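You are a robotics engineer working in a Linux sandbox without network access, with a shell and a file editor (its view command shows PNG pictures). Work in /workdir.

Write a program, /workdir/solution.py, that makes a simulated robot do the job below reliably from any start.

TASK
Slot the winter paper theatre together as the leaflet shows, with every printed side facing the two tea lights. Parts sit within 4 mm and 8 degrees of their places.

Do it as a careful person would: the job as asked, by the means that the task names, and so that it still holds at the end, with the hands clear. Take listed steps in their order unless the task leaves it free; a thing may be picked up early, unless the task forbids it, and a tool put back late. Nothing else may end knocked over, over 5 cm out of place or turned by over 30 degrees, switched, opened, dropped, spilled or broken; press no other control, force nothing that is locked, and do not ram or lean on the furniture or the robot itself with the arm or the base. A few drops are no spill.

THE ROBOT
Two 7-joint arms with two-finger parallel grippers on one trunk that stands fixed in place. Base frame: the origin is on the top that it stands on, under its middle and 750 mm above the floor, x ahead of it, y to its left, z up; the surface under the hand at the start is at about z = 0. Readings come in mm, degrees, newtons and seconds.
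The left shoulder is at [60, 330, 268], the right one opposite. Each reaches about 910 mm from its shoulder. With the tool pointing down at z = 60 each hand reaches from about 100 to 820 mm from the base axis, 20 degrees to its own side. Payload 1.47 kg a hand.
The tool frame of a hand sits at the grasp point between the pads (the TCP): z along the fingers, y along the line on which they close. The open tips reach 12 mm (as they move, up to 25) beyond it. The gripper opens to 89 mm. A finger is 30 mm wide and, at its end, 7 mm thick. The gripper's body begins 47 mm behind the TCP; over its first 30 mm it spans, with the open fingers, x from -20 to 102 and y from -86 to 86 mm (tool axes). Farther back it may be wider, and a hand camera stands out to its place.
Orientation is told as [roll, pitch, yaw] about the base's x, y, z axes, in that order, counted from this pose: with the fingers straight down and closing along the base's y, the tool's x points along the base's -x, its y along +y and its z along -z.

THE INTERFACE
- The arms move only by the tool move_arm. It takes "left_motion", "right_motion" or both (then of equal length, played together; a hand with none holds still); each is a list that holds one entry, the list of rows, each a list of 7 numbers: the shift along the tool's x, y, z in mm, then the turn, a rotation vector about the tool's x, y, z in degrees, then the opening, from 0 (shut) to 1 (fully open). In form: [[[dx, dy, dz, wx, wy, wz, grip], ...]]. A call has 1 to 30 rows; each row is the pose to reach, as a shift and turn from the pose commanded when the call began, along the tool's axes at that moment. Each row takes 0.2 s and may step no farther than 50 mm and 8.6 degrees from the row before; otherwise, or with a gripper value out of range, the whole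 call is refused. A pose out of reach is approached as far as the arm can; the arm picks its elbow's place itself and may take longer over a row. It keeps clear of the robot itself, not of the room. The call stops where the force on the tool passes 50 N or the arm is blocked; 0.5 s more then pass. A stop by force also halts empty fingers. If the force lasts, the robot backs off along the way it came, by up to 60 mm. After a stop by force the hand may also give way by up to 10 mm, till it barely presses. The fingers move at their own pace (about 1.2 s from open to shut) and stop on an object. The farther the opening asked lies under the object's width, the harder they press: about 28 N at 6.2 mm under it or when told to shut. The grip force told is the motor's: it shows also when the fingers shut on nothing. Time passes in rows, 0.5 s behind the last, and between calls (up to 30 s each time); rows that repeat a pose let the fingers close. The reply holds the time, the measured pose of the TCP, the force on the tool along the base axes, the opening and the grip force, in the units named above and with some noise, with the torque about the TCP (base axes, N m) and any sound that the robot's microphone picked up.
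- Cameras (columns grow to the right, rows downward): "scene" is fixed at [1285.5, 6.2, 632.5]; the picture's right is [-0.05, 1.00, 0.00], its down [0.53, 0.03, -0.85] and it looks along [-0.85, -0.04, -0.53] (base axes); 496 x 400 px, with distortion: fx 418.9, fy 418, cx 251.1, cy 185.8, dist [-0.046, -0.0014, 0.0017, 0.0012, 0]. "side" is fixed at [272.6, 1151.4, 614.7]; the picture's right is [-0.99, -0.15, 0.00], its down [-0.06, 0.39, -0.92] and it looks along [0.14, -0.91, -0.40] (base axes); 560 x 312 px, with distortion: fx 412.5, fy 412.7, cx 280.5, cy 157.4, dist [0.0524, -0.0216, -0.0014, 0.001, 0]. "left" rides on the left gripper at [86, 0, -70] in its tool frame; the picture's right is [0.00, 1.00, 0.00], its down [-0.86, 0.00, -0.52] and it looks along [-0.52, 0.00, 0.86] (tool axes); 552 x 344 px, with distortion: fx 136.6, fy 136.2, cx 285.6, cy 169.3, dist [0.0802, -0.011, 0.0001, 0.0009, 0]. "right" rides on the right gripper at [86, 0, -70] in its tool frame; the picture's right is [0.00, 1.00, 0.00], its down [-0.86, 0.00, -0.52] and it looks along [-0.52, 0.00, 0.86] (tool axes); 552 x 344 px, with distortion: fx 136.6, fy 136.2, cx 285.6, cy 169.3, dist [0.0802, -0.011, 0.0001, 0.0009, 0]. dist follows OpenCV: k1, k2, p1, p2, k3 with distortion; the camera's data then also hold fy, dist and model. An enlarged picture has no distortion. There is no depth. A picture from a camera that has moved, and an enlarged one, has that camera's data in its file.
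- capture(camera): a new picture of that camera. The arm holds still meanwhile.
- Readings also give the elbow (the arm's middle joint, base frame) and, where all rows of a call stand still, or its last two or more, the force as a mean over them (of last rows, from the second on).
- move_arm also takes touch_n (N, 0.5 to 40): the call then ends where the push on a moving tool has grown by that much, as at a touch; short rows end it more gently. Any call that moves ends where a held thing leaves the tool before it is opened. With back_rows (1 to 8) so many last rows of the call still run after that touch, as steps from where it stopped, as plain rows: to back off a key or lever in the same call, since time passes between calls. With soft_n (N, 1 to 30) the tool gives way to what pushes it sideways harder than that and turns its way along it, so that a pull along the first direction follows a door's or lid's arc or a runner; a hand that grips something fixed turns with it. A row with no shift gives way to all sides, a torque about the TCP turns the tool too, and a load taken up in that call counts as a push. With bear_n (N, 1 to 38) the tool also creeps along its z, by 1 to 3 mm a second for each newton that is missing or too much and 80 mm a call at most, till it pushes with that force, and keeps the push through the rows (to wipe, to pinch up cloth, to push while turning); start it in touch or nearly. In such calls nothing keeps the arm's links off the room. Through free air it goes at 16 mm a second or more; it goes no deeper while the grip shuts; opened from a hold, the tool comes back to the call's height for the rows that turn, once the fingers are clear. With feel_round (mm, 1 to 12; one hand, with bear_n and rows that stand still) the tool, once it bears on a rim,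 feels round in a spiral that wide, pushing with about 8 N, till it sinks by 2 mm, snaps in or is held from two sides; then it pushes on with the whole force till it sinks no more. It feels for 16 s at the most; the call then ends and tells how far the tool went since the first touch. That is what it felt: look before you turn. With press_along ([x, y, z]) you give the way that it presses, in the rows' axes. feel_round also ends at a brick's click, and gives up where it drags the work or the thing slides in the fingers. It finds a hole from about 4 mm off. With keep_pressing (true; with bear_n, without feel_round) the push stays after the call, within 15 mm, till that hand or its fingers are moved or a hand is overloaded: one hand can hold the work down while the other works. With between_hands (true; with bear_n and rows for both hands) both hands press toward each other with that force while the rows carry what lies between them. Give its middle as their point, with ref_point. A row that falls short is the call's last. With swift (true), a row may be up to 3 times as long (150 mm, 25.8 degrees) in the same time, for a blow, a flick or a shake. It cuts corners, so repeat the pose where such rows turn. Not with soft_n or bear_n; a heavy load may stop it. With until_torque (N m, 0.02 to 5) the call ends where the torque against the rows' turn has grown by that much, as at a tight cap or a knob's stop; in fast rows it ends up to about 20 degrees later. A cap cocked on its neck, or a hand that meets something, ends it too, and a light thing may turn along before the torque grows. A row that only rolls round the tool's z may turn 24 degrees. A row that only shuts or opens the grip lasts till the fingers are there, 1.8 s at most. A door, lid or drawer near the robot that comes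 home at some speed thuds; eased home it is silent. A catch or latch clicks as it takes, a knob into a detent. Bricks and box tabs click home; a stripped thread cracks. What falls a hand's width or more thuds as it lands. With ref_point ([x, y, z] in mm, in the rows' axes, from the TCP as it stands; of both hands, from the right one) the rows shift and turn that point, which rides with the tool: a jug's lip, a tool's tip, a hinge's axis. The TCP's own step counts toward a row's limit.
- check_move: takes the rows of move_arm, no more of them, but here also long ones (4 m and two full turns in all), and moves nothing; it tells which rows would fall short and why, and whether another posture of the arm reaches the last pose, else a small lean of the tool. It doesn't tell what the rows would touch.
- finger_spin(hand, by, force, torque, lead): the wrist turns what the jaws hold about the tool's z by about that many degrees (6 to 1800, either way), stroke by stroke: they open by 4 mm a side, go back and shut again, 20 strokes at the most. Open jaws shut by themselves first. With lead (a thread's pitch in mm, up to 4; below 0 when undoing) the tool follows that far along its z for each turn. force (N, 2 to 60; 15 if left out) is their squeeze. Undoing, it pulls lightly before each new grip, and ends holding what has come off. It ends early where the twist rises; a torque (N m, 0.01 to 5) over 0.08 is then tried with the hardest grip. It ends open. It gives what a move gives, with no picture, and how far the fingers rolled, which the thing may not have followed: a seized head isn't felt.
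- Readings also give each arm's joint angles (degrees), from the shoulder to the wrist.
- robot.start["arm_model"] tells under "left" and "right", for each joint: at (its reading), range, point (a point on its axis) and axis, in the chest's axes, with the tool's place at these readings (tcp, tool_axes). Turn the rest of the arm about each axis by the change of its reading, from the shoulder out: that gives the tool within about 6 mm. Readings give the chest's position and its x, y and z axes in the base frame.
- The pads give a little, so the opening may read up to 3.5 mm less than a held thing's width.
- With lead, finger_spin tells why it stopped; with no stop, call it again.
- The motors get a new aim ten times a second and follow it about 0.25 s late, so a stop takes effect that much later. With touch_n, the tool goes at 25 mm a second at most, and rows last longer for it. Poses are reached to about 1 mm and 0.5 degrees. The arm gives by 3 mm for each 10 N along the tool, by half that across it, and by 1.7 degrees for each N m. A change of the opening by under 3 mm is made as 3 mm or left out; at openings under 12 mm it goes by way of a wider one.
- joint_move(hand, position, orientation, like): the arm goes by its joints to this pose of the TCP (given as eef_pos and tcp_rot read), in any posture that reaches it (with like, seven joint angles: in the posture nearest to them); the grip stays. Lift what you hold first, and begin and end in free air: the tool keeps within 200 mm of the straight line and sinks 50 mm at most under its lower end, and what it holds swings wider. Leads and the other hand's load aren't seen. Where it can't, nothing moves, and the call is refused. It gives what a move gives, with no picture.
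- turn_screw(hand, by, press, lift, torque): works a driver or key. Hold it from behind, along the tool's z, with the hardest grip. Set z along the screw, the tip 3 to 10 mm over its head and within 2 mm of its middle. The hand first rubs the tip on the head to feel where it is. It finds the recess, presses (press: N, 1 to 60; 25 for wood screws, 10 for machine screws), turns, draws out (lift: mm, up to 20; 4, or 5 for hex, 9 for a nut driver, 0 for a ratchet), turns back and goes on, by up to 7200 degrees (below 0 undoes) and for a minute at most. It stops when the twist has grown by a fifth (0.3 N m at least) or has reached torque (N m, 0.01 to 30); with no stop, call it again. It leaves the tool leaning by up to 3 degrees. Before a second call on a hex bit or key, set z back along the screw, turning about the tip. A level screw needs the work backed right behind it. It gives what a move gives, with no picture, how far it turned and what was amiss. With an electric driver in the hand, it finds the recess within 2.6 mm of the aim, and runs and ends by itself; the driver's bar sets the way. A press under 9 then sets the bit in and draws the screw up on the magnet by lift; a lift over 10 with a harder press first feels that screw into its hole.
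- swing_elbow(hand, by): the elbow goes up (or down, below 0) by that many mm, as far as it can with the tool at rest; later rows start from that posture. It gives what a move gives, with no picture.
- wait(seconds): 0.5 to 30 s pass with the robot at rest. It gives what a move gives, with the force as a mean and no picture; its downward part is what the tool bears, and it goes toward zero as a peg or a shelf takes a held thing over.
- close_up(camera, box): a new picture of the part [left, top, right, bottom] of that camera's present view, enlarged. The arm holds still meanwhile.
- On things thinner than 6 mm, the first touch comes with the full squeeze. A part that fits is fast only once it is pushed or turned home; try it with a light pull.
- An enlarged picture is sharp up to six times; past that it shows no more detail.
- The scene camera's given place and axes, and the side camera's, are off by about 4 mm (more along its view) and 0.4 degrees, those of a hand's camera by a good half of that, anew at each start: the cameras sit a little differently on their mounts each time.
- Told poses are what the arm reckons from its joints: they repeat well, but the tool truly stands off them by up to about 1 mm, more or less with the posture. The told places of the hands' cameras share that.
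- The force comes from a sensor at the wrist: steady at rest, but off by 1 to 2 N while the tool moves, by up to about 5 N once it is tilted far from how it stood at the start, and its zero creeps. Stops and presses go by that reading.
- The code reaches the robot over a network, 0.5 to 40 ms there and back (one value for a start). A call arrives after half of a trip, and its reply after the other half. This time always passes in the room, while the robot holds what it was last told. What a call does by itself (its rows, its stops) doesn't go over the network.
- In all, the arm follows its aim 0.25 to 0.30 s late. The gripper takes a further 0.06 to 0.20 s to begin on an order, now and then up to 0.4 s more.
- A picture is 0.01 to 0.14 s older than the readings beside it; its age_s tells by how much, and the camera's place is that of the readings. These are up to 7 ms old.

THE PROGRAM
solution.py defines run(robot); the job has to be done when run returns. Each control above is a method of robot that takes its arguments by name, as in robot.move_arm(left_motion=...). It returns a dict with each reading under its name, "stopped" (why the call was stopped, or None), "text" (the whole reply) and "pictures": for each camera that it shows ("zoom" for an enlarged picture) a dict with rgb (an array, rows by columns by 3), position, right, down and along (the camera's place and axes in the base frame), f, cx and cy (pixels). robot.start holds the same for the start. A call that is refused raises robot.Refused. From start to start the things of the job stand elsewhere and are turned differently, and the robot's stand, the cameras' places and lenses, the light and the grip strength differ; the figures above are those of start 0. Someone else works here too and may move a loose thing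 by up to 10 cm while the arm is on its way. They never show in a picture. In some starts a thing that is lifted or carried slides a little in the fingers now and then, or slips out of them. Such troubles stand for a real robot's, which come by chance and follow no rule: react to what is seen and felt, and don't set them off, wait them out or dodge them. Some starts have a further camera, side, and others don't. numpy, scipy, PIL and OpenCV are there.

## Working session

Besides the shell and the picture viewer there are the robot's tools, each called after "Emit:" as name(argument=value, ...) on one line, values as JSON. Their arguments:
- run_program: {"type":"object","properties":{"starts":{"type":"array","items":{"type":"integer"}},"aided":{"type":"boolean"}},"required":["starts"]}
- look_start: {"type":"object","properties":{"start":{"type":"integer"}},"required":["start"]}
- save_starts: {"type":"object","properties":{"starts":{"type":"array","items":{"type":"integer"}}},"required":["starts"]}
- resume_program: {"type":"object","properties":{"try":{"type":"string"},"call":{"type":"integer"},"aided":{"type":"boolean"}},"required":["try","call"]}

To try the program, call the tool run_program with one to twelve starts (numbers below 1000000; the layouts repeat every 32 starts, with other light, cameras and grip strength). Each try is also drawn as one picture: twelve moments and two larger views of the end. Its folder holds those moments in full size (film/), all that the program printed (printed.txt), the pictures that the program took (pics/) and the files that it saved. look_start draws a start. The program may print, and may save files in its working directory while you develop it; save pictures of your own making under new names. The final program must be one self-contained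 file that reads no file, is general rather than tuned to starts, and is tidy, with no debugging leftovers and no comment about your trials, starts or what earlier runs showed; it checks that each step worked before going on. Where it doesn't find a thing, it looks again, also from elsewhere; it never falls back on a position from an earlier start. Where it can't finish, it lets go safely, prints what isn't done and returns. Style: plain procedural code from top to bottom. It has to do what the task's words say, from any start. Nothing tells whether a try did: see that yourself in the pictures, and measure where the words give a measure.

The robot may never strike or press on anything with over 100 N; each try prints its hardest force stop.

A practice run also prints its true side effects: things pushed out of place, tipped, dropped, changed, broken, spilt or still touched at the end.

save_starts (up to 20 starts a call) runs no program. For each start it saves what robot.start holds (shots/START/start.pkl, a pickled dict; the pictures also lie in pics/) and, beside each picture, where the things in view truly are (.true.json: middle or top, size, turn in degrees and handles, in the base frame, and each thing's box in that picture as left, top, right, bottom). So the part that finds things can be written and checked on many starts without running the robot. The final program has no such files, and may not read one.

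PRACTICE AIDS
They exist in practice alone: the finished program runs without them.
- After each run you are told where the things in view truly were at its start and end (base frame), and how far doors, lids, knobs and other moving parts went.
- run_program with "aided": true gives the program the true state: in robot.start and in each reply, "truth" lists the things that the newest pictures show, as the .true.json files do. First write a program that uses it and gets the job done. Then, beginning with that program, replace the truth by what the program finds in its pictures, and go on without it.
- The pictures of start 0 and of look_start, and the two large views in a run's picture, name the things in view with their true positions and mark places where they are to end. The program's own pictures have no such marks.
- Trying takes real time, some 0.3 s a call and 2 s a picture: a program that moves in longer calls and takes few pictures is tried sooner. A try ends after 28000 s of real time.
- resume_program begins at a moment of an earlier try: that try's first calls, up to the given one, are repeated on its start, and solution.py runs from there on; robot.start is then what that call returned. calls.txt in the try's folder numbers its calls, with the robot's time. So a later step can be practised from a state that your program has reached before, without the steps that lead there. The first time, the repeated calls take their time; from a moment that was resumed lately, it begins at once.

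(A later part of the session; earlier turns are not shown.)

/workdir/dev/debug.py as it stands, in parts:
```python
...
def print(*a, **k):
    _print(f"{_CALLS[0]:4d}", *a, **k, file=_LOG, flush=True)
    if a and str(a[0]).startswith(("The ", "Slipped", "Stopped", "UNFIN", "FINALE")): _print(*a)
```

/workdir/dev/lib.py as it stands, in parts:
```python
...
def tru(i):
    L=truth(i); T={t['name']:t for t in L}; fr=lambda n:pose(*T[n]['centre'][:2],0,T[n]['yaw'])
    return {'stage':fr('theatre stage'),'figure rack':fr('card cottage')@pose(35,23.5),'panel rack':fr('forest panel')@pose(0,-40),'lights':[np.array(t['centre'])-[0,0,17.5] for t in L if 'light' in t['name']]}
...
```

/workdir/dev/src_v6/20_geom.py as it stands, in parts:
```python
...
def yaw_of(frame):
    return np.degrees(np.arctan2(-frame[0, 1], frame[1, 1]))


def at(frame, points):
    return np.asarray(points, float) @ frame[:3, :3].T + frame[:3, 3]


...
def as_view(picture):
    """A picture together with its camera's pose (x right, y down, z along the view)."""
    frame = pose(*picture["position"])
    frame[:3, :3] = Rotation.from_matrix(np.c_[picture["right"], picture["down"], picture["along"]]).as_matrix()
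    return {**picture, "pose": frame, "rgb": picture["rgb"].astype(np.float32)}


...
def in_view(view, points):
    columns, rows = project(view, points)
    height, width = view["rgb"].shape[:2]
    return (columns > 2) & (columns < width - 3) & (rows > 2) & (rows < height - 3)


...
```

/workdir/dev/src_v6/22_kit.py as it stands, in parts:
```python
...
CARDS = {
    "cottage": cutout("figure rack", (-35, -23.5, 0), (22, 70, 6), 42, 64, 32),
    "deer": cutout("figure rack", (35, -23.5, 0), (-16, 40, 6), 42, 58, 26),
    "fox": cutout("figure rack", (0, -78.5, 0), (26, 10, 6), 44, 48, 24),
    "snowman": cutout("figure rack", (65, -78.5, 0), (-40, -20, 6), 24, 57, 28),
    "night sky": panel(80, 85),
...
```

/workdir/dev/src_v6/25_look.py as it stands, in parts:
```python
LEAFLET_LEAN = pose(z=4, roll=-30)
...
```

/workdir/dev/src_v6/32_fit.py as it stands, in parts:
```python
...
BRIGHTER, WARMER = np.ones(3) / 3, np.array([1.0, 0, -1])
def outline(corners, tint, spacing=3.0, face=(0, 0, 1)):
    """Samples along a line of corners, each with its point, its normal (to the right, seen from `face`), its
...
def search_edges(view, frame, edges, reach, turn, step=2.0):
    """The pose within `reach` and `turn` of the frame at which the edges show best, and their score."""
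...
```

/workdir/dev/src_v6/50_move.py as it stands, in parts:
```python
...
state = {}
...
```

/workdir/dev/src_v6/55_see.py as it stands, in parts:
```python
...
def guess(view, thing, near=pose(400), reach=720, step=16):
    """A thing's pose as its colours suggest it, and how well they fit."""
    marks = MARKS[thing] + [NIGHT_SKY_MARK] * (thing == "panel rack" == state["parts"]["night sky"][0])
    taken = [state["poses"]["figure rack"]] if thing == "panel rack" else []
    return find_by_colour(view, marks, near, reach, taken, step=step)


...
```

View /workdir/runs/044_start21/film.png

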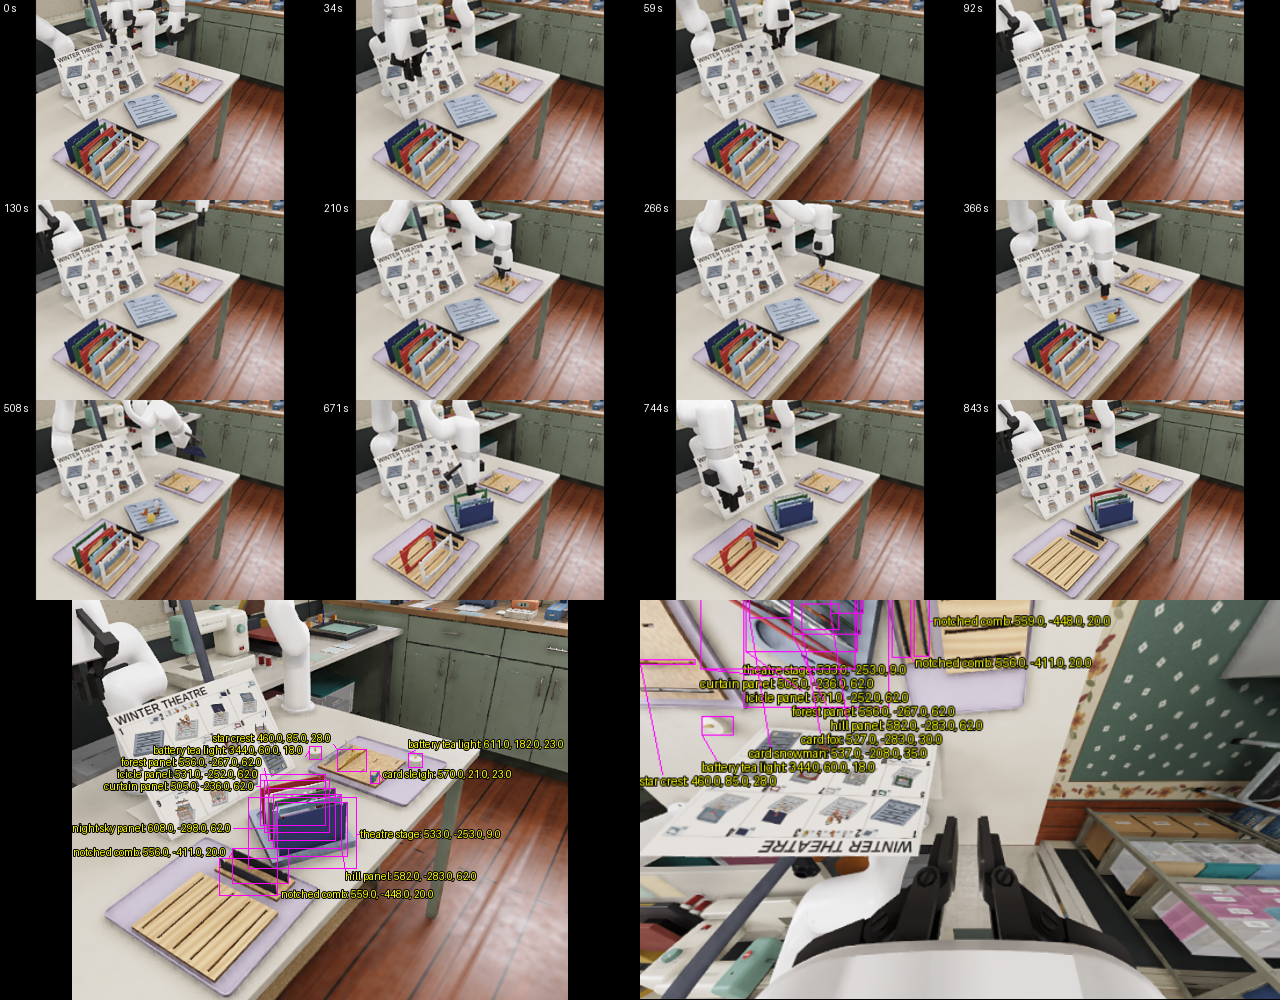

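View /workdir/runs/044_start27/film.png

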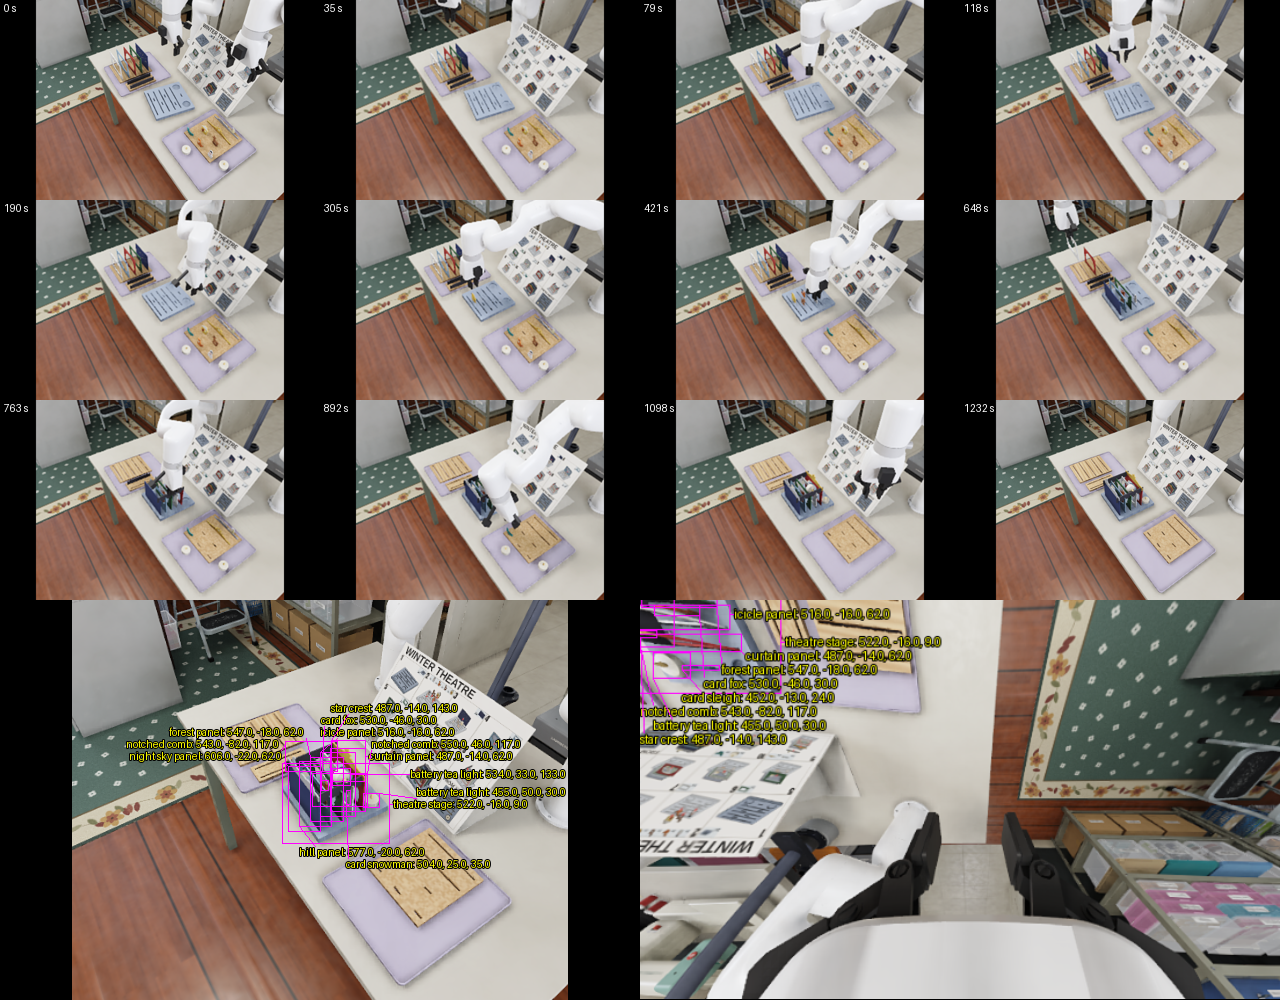

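View /workdir/runs/044_start29/film.png

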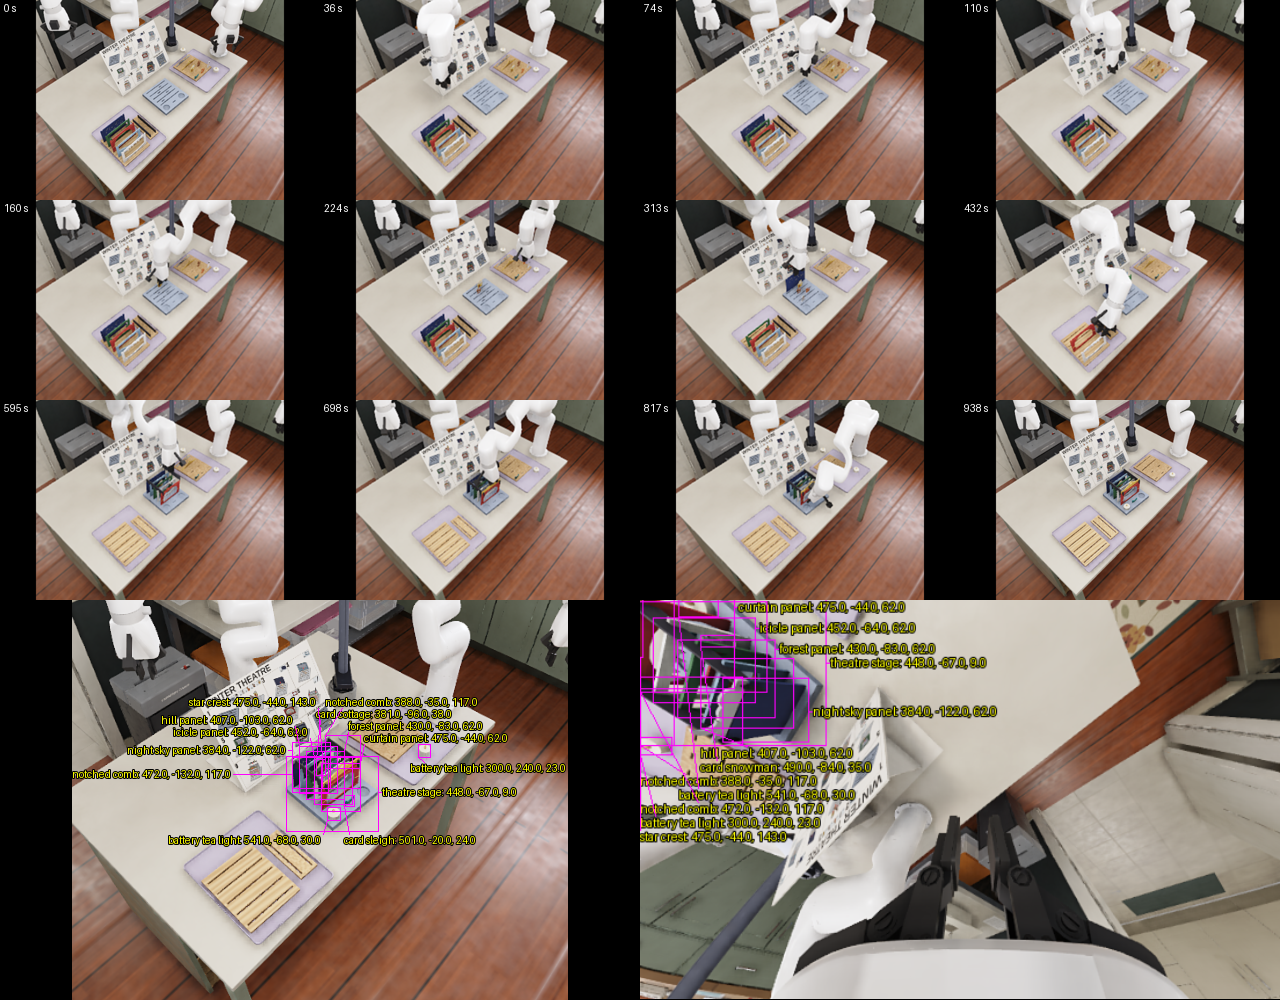

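```bash
cd /workdir; ls dev shots | head -120
```

```text
dev:
D.pkl
D3.pkl
LF.pkl
an.py
base0.py
cal1.py
debug.py
ed.py
ends
eng0.py
f1.py
f2.py
f3.py
f4.py
f5.py
flats.pkl
fm.py
g0.py
g1.py
g10.py
g11.py
g2.py
g3.py
g4.py
g5.py
g6.py
g7.py
g8.py
g9.py
h0.py
h1.py
h2.py
inject.py
judge.py
kin0.py
l1.py
lastpics.py
lg.py
lib.py
ln.py
m1.py
m2.py
m3.py
m4.py
m5.py
m6.py
m7.py
mkres.py
n1.py
n2.py
n3.py
n4.py
n5.py
p1.py
p2.py
r1.py
resume_state.pkl
s1.py
s2.py
s3.py
s4.py
s5.py
s6.py
src_v1
src_v2
src_v3
src_v4
src_v5
src_v6
t1.py
t2.py
t3.py
t4.py
t5.py
t6.py
t7.py
t8.py
tones.pkl
x1.py
x2.py
x3.py
x4.py
x5.py
x6.py
x7.py
x8.py
x_gap.py
x_go.py
x_lean.py
x_light.py
y1.py
y2.py

shots:
0
1
10
11
12
13
14
15
16
17
18
19
2
3
4
5
6
7
8
9
```

```bash
cd /workdir && cat dev/lib.py dev/t4.py dev/t8.py dev/mkres.py dev/inject.py dev/ed.py dev/lg.py; ls shots/3 shots/3/pics; python - <<'E'
import json
d=json.load(open('/workdir/shots/3/pics/'+[f for f in __import__('os').listdir('/workdir/shots/3/pics') if 'scene' in f and 'true' in f][0]))
print(json.dumps(d)[:1500])
E
```

```text
import glob,re,sys,pickle,time
sys.path.insert(0,'/workdir')
exec(''.join(open(f).read() for f in sorted(glob.glob('/workdir/src/*.py'))))
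from truth import truth,start
np.set_printoptions(precision=2,suppress=True,linewidth=200)
def tru(i):
    L=truth(i); T={t['name']:t for t in L}; fr=lambda n:pose(*T[n]['centre'][:2],0,T[n]['yaw'])
    return {'stage':fr('theatre stage'),'figure rack':fr('card cottage')@pose(35,23.5),'panel rack':fr('forest panel')@pose(0,-40),'lights':[np.array(t['centre'])-[0,0,17.5] for t in L if 'light' in t['name']]}
def diff(A,B): d=inv(A)@B; return np.r_[d[:2,3],yaw_of(d)]
def wr(n,im): cv2.imwrite('/workdir/v/'+n,np.clip(im,0,255).astype(np.uint8)[...,::-1])
def mont(ims,cols):
    h=max(i.shape[0] for i in ims); w=max(i.shape[1] for i in ims); rows=(len(ims)+cols-1)//cols
    M=np.zeros((rows*h,cols*w,3),np.uint8)
    for k,i in enumerate(ims): r,c=divmod(k,cols); M[r*h:r*h+i.shape[0],c*w:c*w+i.shape[1]]=np.clip(i,0,255)
    return M
def dots(im,view,P,col,r=1):
    for u,v in zip(*project(view,P)):
        if abs(u)<3000 and abs(v)<3000: cv2.circle(im,(int(round(u*8)),int(round(v*8))),int(r*8),col,-1,cv2.LINE_AA,3)
def loadv(f,apply=True):
    d=pickle.load(open(f,'rb')); v=d['view']
    if v['rgb'].ndim<3: v['rgb']=cv2.imdecode(v['rgb'],1)
    v['rgb']=v['rgb'].astype(np.float32)
    if apply:
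        if state.get('_run')!=f.rsplit('/',1)[0]:
            g=sorted(glob.glob(f.rsplit('/',1)[0]+'/state_*.pkl'))
            if g: state.update(pickle.load(open(g[0],'rb')),_run=f.rsplit('/',1)[0])
        state.update(d['state'],reading=d['reading'])
    return d,v
def draw(*a,**k): pass
keep=tell=own=leans=show=draw
exec(open('dev/lib.py').read())
LF=pickle.load(open('dev/LF.pkl','rb'))
def setup(i):
    s=start(i); T=tru(i)
    state.update(reading=s,openings=dict.fromkeys(HANDS,20),poses={'nowhere':pose(z=-999),**{k:T[k] for k in('stage','figure rack','panel rack')}},parts={n:(c['rack'],c['in_rack']) for n,c in CARDS.items()},arms={h:{"chest":np.array(s["chest position"],float),'swivel':0,**{k:np.array(v,float) for k,v in s["arm_model"][h].items()}} for h in HANDS})
    state['poses']['leaflet']=LF[i]; swivel_elbows()
    for n,l in zip(LIGHTS,T['lights']): set_loose(n,pose(*l[:2],5*(l[2]>3)))
def table():
    out=[]
    for n in PARTS:
        grasps,costs=usual_grasps(n); taking=rooms_at(n,state['parts'][n],HANDS,grasps,True); pl,T=best_carry(n,HANDS,grasps,costs,taking); h=HANDS[T.max(1).argmax()]
        out.append(f"{h[0] if pl[0]=='stage' else h[0].upper()}{T.max():2.0f}")
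        state['parts'][n]=('stage',PARTS[n]['on_stage'])
    return ' '.join(out)
if __name__=='__main__':
  for i in map(int,sys.argv[1:]) if sys.argv[1:] else range(20):
    setup(i); S=state['poses']['stage']; print(f'{i:2}',table(),[a['swivel'] for a in state['arms'].values()],'stage in leaflet',diff(LF[i],S).round(),flush=True)
exec(open('dev/t4.py').read().replace("__name__=='__main__'","0"))
for i in (15,0,2):
  setup(i); print(i,'rack',state['poses']['panel rack'][:2,3].round(),round(yaw_of(state['poses']['panel rack'])),'leaflet',LF[i][:2,3].round(),round(yaw_of(LF[i])), 'fig',state['poses']['figure rack'][:2,3].round())
  for sw in (35,50,65):
    state['arms']['right']['swivel']=sw
    for n in ('icicles','hill'):
        grasps,costs=usual_grasps(n); F=part_pose(n); arm=state['arms']['right']
        r=rooms_at(n,state['parts'][n],['right'],grasps)[0,:,0]; k=r.argmax()
        J,room=solve_joints(arm,[F@grasps[k],raised(F@grasps[k],rise_over('panel rack',F))])
        print('  ',sw,n,r.max().round(),untwist(grasps[k]@DOWN).round(),'joint room',room.round(),'gap',arm_gaps(arm,J,fixed_boxes()).round(),J[0].round())
"""usage: mkres.py run_dir view_pkl_or_state extra.py -> solution.py resuming with that state"""
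import sys,pickle,base64,glob,subprocess
run,src,extra=sys.argv[1:4]
S=pickle.load(open(sorted(glob.glob(f'runs/{run}/state_*.pkl'))[0],'rb'))
d=pickle.load(open(glob.glob(f'runs/{run}/{src}*')[0],'rb')); S.update(d.get('state',d) if 'view' in d else d)
pickle.dump(S,open('/workdir/dev/resume_state.pkl','wb'))
import zlib
b=base64.b64encode(zlib.compress(pickle.dumps(S))).decode()
t=''.join(open(f).read() for f in sorted(glob.glob('src/*.py')))+open('dev/debug.py').read()
t+=f'\nimport base64 as _b,zlib as _z\ndef restore(robot):\n    state.update(_pk.loads(_z.decompress(_b.b64decode("{b}"))),robot=robot); call("wait",seconds=0.5)\n'+open(extra).read()
open('solution.py','w').write(t); print(len(t))

_deliver = deliver; _DONE = set(); _SHARE = 0.6
def deliver(name, tried):
    rng = np.random.default_rng(int(abs(state["poses"]["leaflet"][0, 3] * 7)) + len(name) * 31 + ord(name[0]) * 7 + ord(name[1]))
    if name not in _DONE and rng.random() < _SHARE:
        _DONE.add(name); hand, held = state["parts"][name]; u = rng.random()
        if u < 0.55:
            glide(hand, pose(*part_pose(name)[:3, 1] * rng.choice([-1, 1]) * rng.uniform(2, 5)) @ raised(tool_pose(hand), -rng.uniform(0.1, 0.6) * (part_pose(name)[2, 3] - 13)), touch_n=5); kind = "rack"
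        else:
            goal = state["poses"]["stage"] @ PARTS[name]["on_stage"] @ inv(held); t = rng.uniform(0.2, 0.7); now = tool_pose(hand)
            bring(hand, pose(*((goal - now)[:2, 3] * t), max(0, 190 - part_pose(name)[2, 3]) * (name not in list(CARDS)[:4])) @ now @ pose(yaw=rng.uniform(-30, 30))); kind = "way"
        print("INJECT", name, kind); w = state["openings"][hand]
        set_grip(hand, grip_width(hand) + 14); set_grip(hand, w); call("wait", seconds=0.5)
    _deliver(name, tried)
def sub(f,a,b,c=1):
    t=open('/workdir/'+f).read(); assert a in t,(f,a); open('/workdir/'+f,'w').write(t.replace(a,b,c))
def func(f,name,new):
    import re
    t=open('/workdir/'+f).read(); m=re.search(r'^(@cache\n)?def '+name+r'\(.*?(?=\n\n\n\S|\Z)',t,re.S|re.M); assert m,(f,name)
    end='\n' if m.end()==len(t) else ''
    open('/workdir/'+f,'w').write(t[:m.start()]+new.strip('\n')+end+t[m.end():])
"""compact log: parts that needed anything special"""
import sys,re
for run in [a for a in sys.argv[1:] if a[0]!='-']:
    L=open(f'/workdir/runs/{run}/log.txt').read().splitlines(); blocks=[[]]
    for l in L:
        if '== ' in l: blocks.append([])
        blocks[-1].append(l)
    print('#####',run)
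    for b in blocks[1:]:
        t='\n'.join(b)
        if not re.search('INJECT|lipped|swayed|stuck|UNFIN|found|STOP|recognise|light .*light \\[|NOT IN',t) and t.count('deliver')<2: continue
        out=[]
        for l in b:
            if re.search('measure |gripped|leans|lifted|in place|   bore|SOUND|refused|FINALE|   meet 0| reached|placed|left the tool',l) and not ('measure ' in l and float(l.split()[-3 if 'light' not in l else -2])<0.5): continue
            l=re.sub(r'np\.float\d+\((.*?)\)',r'\1',l); l=re.sub(r' +',' ',l).replace('[ ','[').replace('. ',' ').replace('.]',']').replace('-0 ','0 '); l=re.sub(r' call \d+| w [\d.]+| t [\d.]+| grasp.*','',l).strip()
            n,l=l.split(' ',1); l=re.sub(r'lowered \[.*?\] short (\S+).*',r'low \1',l); l=re.sub(r'\[stuck.*','stuck',l); l=l.replace('swayed','sw').replace('deliver '+b[0].split('== ')[1].split(' call')[0],'deliver')
            out.append((n+' ' if re.match('==|found|held|Slip|hand|pick|STOP|meas|drag|NOT',l) else '')+l[:130])
        print(' | '.join(out))
shots/3:
pics
start.pkl

shots/3/pics:
000_left.json
000_left.png
000_left.true.json
000_right.json
000_right.png
000_right.true.json
000_scene.json
000_scene.png
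000_scene.true.json
000_side.json
000_side.png
000_side.true.json
{"time_s": 0.0, "things": [{"name": "theatre stage", "centre": [495.0, 4.0, 9.0], "size": [190.0, 200.0, 18.0], "yaw": -96.0, "tilt": 0, "foot_top_z": [0.0, 18.0], "box": [188, 156, 298, 234]}, {"name": "curtain panel", "centre": [540.0, -392.0, 61.0], "size": [150.0, 3.0, 112.0], "yaw": 80.0, "tilt": 3, "foot_top_z": [5.0, 117.0], "box": [102, 257, 181, 345]}, {"name": "icicle panel", "centre": [621.0, -406.0, 61.0], "size": [150.0, 3.0, 112.0], "yaw": 80.0, "tilt": 0, "foot_top_z": [5.0, 117.0], "box": [133, 282, 209, 374]}, {"name": "forest panel", "centre": [502.0, -385.0, 61.0], "size": [150.0, 3.0, 112.0], "yaw": 80.0, "tilt": 0, "foot_top_z": [5.0, 117.0], "box": [90, 247, 168, 333]}, {"name": "hill panel", "centre": [581.0, -399.0, 61.0], "size": [150.0, 3.0, 112.0], "yaw": 80.0, "tilt": 0, "foot_top_z": [5.0, 117.0], "box": [117, 269, 195, 360]}, {"name": "night sky panel", "centre": [463.0, -378.0, 61.0], "size": [150.0, 3.0, 112.0], "yaw": 80.0, "tilt": 0, "foot_top_z": [5.0, 117.0], "box": [78, 236, 154, 319]}, {"name": "card cottage", "centre": [515.0, 245.0, 37.0], "size": [42.0, 3.0, 64.0], "yaw": 98.0, "tilt": 0, "foot_top_z": [5.0, 69.0], "box": [292, 127, 299, 147]}, {"name": "card deer", "centre": [505.0, 313.0, 34.0], "size": [38.0, 3.0, 58.0], "yaw": 98.0, "tilt": 0, "foot_top_z": [5.0, 63.0], "box": [301, 119, 306, 135]}, {"name": "card fox", "centre": [563.0, 291.0, 29.0], "size": [33.0, 3.0, 48.0], "yaw": 98.0, "tilt": 0, "foot_top_z": [5.0, 53.0], "bo
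```

Emit:
save_starts(starts=[20,21,22,23,24,25,26,27,28,29,30,31])

```text
shots/20: start.pkl, pics/000_scene.true.json, pics/000_right.true.json, pics/000_left.true.json, pics/000_side.true.json
shots/21: start.pkl, pics/000_scene.true.json, pics/000_right.true.json, pics/000_left.true.json, pics/000_side.true.json
shots/22: start.pkl, pics/000_scene.true.json, pics/000_right.true.json, pics/000_left.true.json, pics/000_side.true.json
shots/23: start.pkl, pics/000_scene.true.json, pics/000_right.true.json, pics/000_left.true.json, pics/000_side.true.json
shots/24: start.pkl, pics/000_scene.true.json, pics/000_right.true.json, pics/000_left.true.json, pics/000_side.true.json
shots/25: start.pkl, pics/000_scene.true.json, pics/000_right.true.json, pics/000_left.true.json, pics/000_side.true.json
shots/26: start.pkl, pics/000_scene.true.json, pics/000_right.true.json, pics/000_left.true.json, pics/000_side.true.json
shots/27: start.pkl, pics/000_scene.true.json, pics/000_right.true.json, pics/000_left.true.json, pics/000_side.true.json
shots/28: start.pkl, pics/000_scene.true.json, pics/000_right.true.json, pics/000_left.true.json, pics/000_side.true.json
shots/29: start.pkl, pics/000_scene.true.json, pics/000_right.true.json, pics/000_left.true.json, pics/000_side.true.json
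shots/30: start.pkl, pics/000_scene.true.json, pics/000_right.true.json, pics/000_left.true.json, pics/000_side.true.json
shots/31: start.pkl, pics/000_scene.true.json, pics/000_right.true.json, pics/000_left.true.json, pics/000_side.true.json
```

```bash
cd /workdir && ls runs/044_start29/pics | sort -n | head -12; cat runs/044_start29/pics/$(ls runs/044_start29/pics | sort -n | grep zoom.json | head -1); echo; head -14 runs/044_start29/calls.txt; cat truth.py; python - <<'E'
import pickle
LF=pickle.load(open('dev/LF.pkl','rb')); print(type(LF), len(LF))
E
grep -n "debug" src/*.py | cut -c1-220
```

```text
000_left.json
000_left.png
000_right.json
000_right.png
000_scene.json
000_scene.png
000_side.json
000_side.png
006_scene.json
006_scene.png
013_zoom.json
013_zoom.png
{"position": [256.6, -179.2, 472.0], "right": [0.7376, -0.6753, -0.0027], "down": [-0.5777, -0.6332, 0.5152], "along": [-0.3496, -0.3785, -0.8571], "f": 246.5, "cx": 305.7, "cy": 262.7, "age_s": 0.021}
1 1.6 s move_arm
2 4.1 s move_arm
3 5.0 s move_arm
4 7.2 s move_arm
5 7.2 s capture
6 15.8 s joint_move
7 17.1 s wait
8 23.2 s joint_move
9 24.5 s wait
10 24.5 s close_up
11 27.5 s joint_move
12 29.8 s joint_move
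13 31.1 s wait
14 34.5 s joint_move
import json,glob,pickle,numpy as np
def truth(i):
    T={}
    for f in sorted(glob.glob(f'shots/{i}/pics/*.true.json')):
        for t in json.load(open(f))['things']:
            T[(t['name'],tuple(t['centre']))]=t
    return list(T.values())
def start(i): return pickle.load(open(f'shots/{i}/start.pkl','rb'))
<class 'dict'> 20
src/50_move.py:178:                print("   refused")  # debug
src/55_see.py:117:        print("   measure", thing, untwist(inv(before) @ poses[thing])[[0, 1, 2, 5]].round(2), "z", poses[thing][2, 3].round(2), round(support, 2), len(rim), len(edges))  # debug
src/55_see.py:118:        draw(view, poses[thing], edges)  # debug
src/55_see.py:137:    print("   recognise", thing, untwist(inv(before) @ rough)[[0, 1, 5]].round(), round(_, 2))  # debug
src/55_see.py:178:        keep("leaflet", view); draw(view, frame, edges)  # debug
src/55_see.py:179:        print("leaflet", frame[:2, 3].round(), round(yaw_of(frame)), round(score, 2), round(edge_share, 2))  # debug
src/55_see.py:215:    print("calibrated", hand, untwist(correction).round(2), np.array([np.median(np.abs(o)) for o in offsets]))  # debug
src/55_see.py:224:    for thing, view in views.items(): keep("c_" + thing, view)  # debug
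src/55_see.py:237:            print("   scene", thing, untwist(inv(known) @ frame)[[0, 1, 5]].round(1), round(score, 2), len(edges))  # debug
src/55_see.py:241:        print("scene", untwist(correction).round(2))  # debug
src/55_see.py:257:    print("   light", name, frame[:3, 3].round(), round(score, 2))  # debug
src/55_see.py:280:    print("   measure", name, (frame - state["poses"][name])[:3, 3].round(2), round(borne_out(view, frame, edges), 2), len(edges))  # debug
src/55_see.py:281:    draw(view, frame, edges); keep("l_" + name, view)  # debug
src/55_see.py:296:            print(thing, state["poses"][thing][:2, 3].round(), round(yaw_of(state["poses"][thing])), round(_, 2))  # debug
src/58_light.py:55:        print("   fallen", name, untwist(found[-1][1]).round(), round(np.degrees(np.arccos(found[-1][1][2, 2]))), round(found[-1][0], 2)); show(sightings, name, found[-1][1], "fallen")  # debug
src/62_handle.py:49:    print(name, hand, "merit", round(merit), "grasp", untwist(grasp @ DOWN).round())  # debug
src/62_handle.py:59:            print("   gripped", untwist(inv(part_pose(name) @ grasp) @ tool_pose(hand)).round(1), grip_width(hand), state["reading"][hand + "_finger_force"])  # debug
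src/62_handle.py:67:        tell(hand, name, "lifted")  # debug
src/62_handle.py:93:        print("   bore", round(short(), 1))  # debug
src/62_handle.py:97:            print("   swayed", round(short(), 1))  # debug
src/62_handle.py:100:    print("   lowered", untwist(inv(seat) @ tool_pose(hand)).round(1), "short", round(short(), 1), state["reading"][hand + "_wrist_force"])  # debug
src/62_handle.py:113:    tell(hand, name, "near")  # debug
src/62_handle.py:120:    tell(hand, name, "placed" if seated else "stuck")  # debug
src/62_handle.py:122:    leans()  # debug
src/62_handle.py:124:        print("   NOT IN PLACE", name)  # debug
src/64_recover.py:25:            print("   meet", number, places[best], round(rooms[best]))  # debug
src/64_recover.py:57:    print("   held", untwist(inv(tool_pose(hand) @ before[1]) @ frames[0]).round(1), np.round(supports, 2)); show(sightings, name, frames[0], "held", before=before)  # debug
src/64_recover.py:123:    print("   hand over", giver, "to", taker, untwist(grasp @ DOWN).round())  # debug
src/64_recover.py:133:    print("   taken", grip_width(taker), state["reading"][taker + "_wrist_force"])  # debug
src/64_recover.py:161:        print("   found", name, untwist(frame).round(), round(support_for(sightings, name, frame), 2), len(sightings)); show(sightings, name, frame, "found")  # debug
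src/64_recover.py:247:    print("   shove", name, way.round(), hand, pushes, round(_), len(options))  # debug
src/64_recover.py:252:            print("   touched", (tool_pose(hand) - tool)[2, 3].round(1))  # debug
src/64_recover.py:258:            print("   shoved", (tool_pose(hand) - tool)[:3, 3].round(1))  # debug
src/64_recover.py:283:    print("   pick up", name, hand, round(merit), "of", len(options), untwist(grasp).round(), width, opening)  # debug
src/64_recover.py:290:        print("   close", untwist(inv(frame) @ part_pose(name)).round(1), round(support_for(sightings[-1:], name, part_pose(name)), 2)); show(sightings[-1:], name, part_pose(name), "close")  # debug
src/64_recover.py:295:        print("   reached", untwist(inv(target) @ tool_pose(hand)).round(1))  # debug
src/64_recover.py:298:            print("   shut", grip_width(hand))  # debug
src/64_recover.py:326:    print("   stand up", name, table.max().round(), leans[table.max(0).argmax()], taking.max().round(), place[0])  # debug
src/64_recover.py:338:        print("   gripped", grip_width(hand))  # debug
src/65_stage.py:23:    print("   ease", eases.round())  # debug
src/65_stage.py:36:    print("   places", [(round(e), *untwist(inv(stage) @ p)[[0, 1, 5]].round()) for e, p in sorted(options, key=lambda option: -option[0])[:4]], len(options))  # debug
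src/65_stage.py:52:    print("   shift stage", hand, untwist(grasp @ DOWN).round(), rooms.max().round(), untwist(inv(state["poses"]["stage"]) @ place).round())  # debug
src/65_stage.py:57:            print("   gripped", grip_width(hand))  # debug
src/66_job.py:12:        print("   deliver", name, hand, place[0], place[1][:2, 3], merit.round())  # debug
src/66_job.py:69:            print("   lean", name, leans[scores.argmax()], scores.max().round(2)); globals()["leans"]()  # debug
src/66_job.py:117:            checkpoint(name)  # debug
src/66_job.py:118:            soft_install(name)  # debug
src/66_job.py:119:            continue  # debug
src/66_job.py:130:    finale()  # debug
```

```bash
cd /workdir && cat > dev/lf2.py <<'E'
exec(open('dev/lib.py').read())
import json,os
LF=pickle.load(open('dev/LF.pkl','rb'))
def pic(f):
    d=json.load(open(f[:-4]+'.json')); d['rgb']=cv2.imread(f)[...,::-1]; return as_view(d)
def pics(run,kind='zoom'): return sorted(glob.glob(f'runs/{run}/pics/*_{kind}.png'),key=lambda f:int(os.path.basename(f).split('_')[0]))
if __name__=='__main__':
  state['parts']={n:(c['rack'],c['in_rack']) for n,c in CARDS.items()}
  for i in range(20,32):
    run=f'044_start{i}'; rough,_=guess(pic(pics(run,'scene')[1]),'leaflet')
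    corners = at(LEAFLET_LEAN, [(-210, 0, 0), (210, 0, 0), (210, 0, 297), (-210, 0, 297), (-210, 0, 0)])
    edges = outline(corners, -BRIGHTER / 6, 6, -LEAFLET_LEAN[:3, 1])
    for f in pics(run)[:3]:
        view=pic(f); frame,score=guess(view,'leaflet',rough,56,8)
        frame,share=search_edges(view, frame, edges[in_view(view, at(frame, edges[:, 0]))], 21, 5, 3.5)
        if score>.45 and share>.4: break
    print(i,frame[:2,3].round(),round(yaw_of(frame)),round(score,2),round(share,2),os.path.basename(f),flush=True); LF[i]=frame
  pickle.dump(LF,open('dev/LF.pkl','wb'))
  for i in range(32):
    T=tru(i); print(i,'leaf',LF[i][:2,3].round(),round(yaw_of(LF[i])),*[(k[:3],*T[k][:2,3].round().astype(int).tolist(),round(yaw_of(T[k]))) for k in ('stage','figure rack','panel rack')],[l[:2].round().astype(int).tolist() for l in T['lights']])
E
python dev/lf2.py
```

```text
20 [ 291. -182.] 134 0.91 0.82 013_zoom.png
21 [ 329. -250.] 88 0.91 0.71 014_zoom.png
22 [ 336. -137.] 90 0.89 0.63 013_zoom.png
23 [323.   5.] 88 0.91 0.71 014_zoom.png
24 [ 342. -139.] 94 0.92 0.97 014_zoom.png
25 [ 333. -207.] 90 0.9 0.67 014_zoom.png
26 [ 337. -105.] 91 0.91 0.72 014_zoom.png
27 [336.  22.] 88 0.91 0.61 014_zoom.png
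28 [ 284. -175.] 134 0.83 0.84 014_zoom.png
29 [ 292. -180.] 134 0.9 0.68 013_zoom.png
30 [ 338. -174.] 90 0.91 0.65 014_zoom.png
31 [ 333. -160.] 89 0.93 0.78 014_zoom.png
0 leaf [ 284. -190.] 135 ('sta', 468, -37, 24) ('fig', 216, 124, 135) ('pan', 705, -286, 138) [[360, 190], [257, 313]]
1 leaf [324. -26.] 89 ('sta', 575, -13, -14) ('fig', 480, 272, 92) ('pan', 563, -358, 89) [[467, 402], [650, 282]]
2 leaf [ 298. -202.] 132 ('sta', 413, -89, -144) ('fig', 211, 114, 128) ('pan', 705, -255, 138) [[198, 271], [302, 280]]
3 leaf [324.  26.] 88 ('sta', 495, 4, -96) ('fig', 487, 276, 98) ('pan', 541, -392, 80) [[475, 406], [626, 269]]
4 leaf [ 326. -198.] 92 ('sta', 565, -185, -180) ('fig', 466, 92, 90) ('pan', 542, -541, 95) [[495, 207], [587, 180]]
5 leaf [ 344. -238.] 93 ('sta', 549, -230, -131) ('fig', 490, 85, 90) ('pan', 565, -560, 90) [[523, 208], [354, 70]]
6 leaf [ 328. -144.] 86 ('sta', 571, -129, -74) ('fig', 490, 185, 90) ('pan', 567, -474, 98) [[462, 307], [643, 170]]
7 leaf [334.  16.] 85 ('sta', 518, -61, -107) ('fig', 490, 285, 90) ('pan', 543, -412, 92) [[639, 230], [623, 303]]
8 leaf [ 342. -198.] 92 ('sta', 534, -190, -43) ('fig', 490, 85, 90) ('pan', 568, -561, 95) [[605, 46], [613, 114]]
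9 leaf [ 338. -198.] 92 ('sta', 581, -207, 69) ('fig', 490, 85, 90) ('pan', 572, -561, 93) [[339, 67], [657, 209]]
10 leaf [334. 160.] 86 ('sta', 490, 167, -93) ('fig', 488, 441, 89) ('pan', 560, -189, 85) [[636, 525], [620, 425]]
11 leaf [ 314. -116.] 88 ('sta', 489, -63, -7) ('fig', 490, 185, 90) ('pan', 554, -448, 82) [[617, 297], [617, 202]]
12 leaf [ 328. -214.] 89 ('sta', 474, -206, -177) ('fig', 490, 85, 90) ('pan', 552, -579, 83) [[468, 217], [356, 52]]
13 leaf [ 320. -202.] 90 ('sta', 513, -234, 12) ('fig', 490, 85, 90) ('pan', 543, -598, 85) [[345, 70], [635, 207]]
14 leaf [ 344. -146.] 91 ('sta', 499, -235, -168) ('fig', 490, 85, 90) ('pan', 545, -596, 86) [[639, 30], [479, 218]]
15 leaf [ 284. -190.] 135 ('sta', 420, -61, -40) ('fig', 216, 124, 135) ('pan', 735, -288, 131) [[256, 287], [62, 73]]
16 leaf [ 312. -186.] 93 ('sta', 528, -208, 91) ('fig', 490, 85, 90) ('pan', 545, -545, 85) [[639, 30], [668, 199]]
17 leaf [ 366. -162.] 92 ('sta', 511, -236, -56) ('fig', 490, 85, 90) ('pan', 553, -607, 85) [[611, 41], [657, 124]]
18 leaf [336.  42.] 92 ('sta', 533, -25, 159) ('fig', 490, 285, 90) ('pan', 555, -407, 95) [[485, 412], [341, 333]]
19 leaf [ 334. -196.] 91 ('sta', 553, -251, 179) ('fig', 470, 93, 89) ('pan', 541, -596, 91) [[617, 35], [618, 205]]
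20 leaf [ 291. -182.] 134 ('sta', 442, -73, 163) ('fig', 215, 112, 137) ('pan', 721, -297, 140) [[137, 206], [227, 301]]
21 leaf [ 329. -250.] 88 ('sta', 507, -224, -119) ('fig', 490, 85, 90) ('pan', 567, -564, 94) [[610, 182], [344, 60]]
22 leaf [ 336. -137.] 90 ('sta', 481, -126, -13) ('fig', 490, 182, 88) ('pan', 555, -472, 86) [[610, 177], [588, 303]]
23 leaf [323.   5.] 88 ('sta', 513, -32, -64) ('fig', 490, 285, 90) ('pan', 543, -394, 80) [[665, 258], [646, 337]]
24 leaf [ 342. -139.] 94 ('sta', 510, -190, -18) ('fig', 490, 85, 90) ('pan', 544, -585, 81) [[511, 190], [609, 135]]
25 leaf [ 333. -207.] 90 ('sta', 531, -204, 149) ('fig', 492, 83, 95) ('pan', 547, -557, 85) [[652, 68], [657, 153]]
26 leaf [ 337. -105.] 91 ('sta', 495, -145, -16) ('fig', 485, 170, 89) ('pan', 557, -496, 90) [[496, 303], [616, 252]]
27 leaf [336.  22.] 88 ('sta', 518, -8, -103) ('fig', 476, 274, 90) ('pan', 564, -331, 87) [[617, 262], [536, 398]]
28 leaf [ 284. -175.] 134 ('sta', 411, -62, 42) ('fig', 196, 127, 130) ('pan', 735, -315, 125) [[265, 237], [232, 316]]
29 leaf [ 292. -180.] 134 ('sta', 449, -69, 131) ('fig', 216, 124, 135) ('pan', 753, -298, 132) [[252, 272], [45, 79]]
30 leaf [ 338. -174.] 90 ('sta', 501, -230, 153) ('fig', 490, 85, 90) ('pan', 564, -576, 98) [[667, 198], [629, 122]]
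31 leaf [ 333. -160.] 89 ('sta', 578, -176, 86) ('fig', 478, 77, 95) ('pan', 566, -567, 88) [[644, 45], [638, 198]]
```

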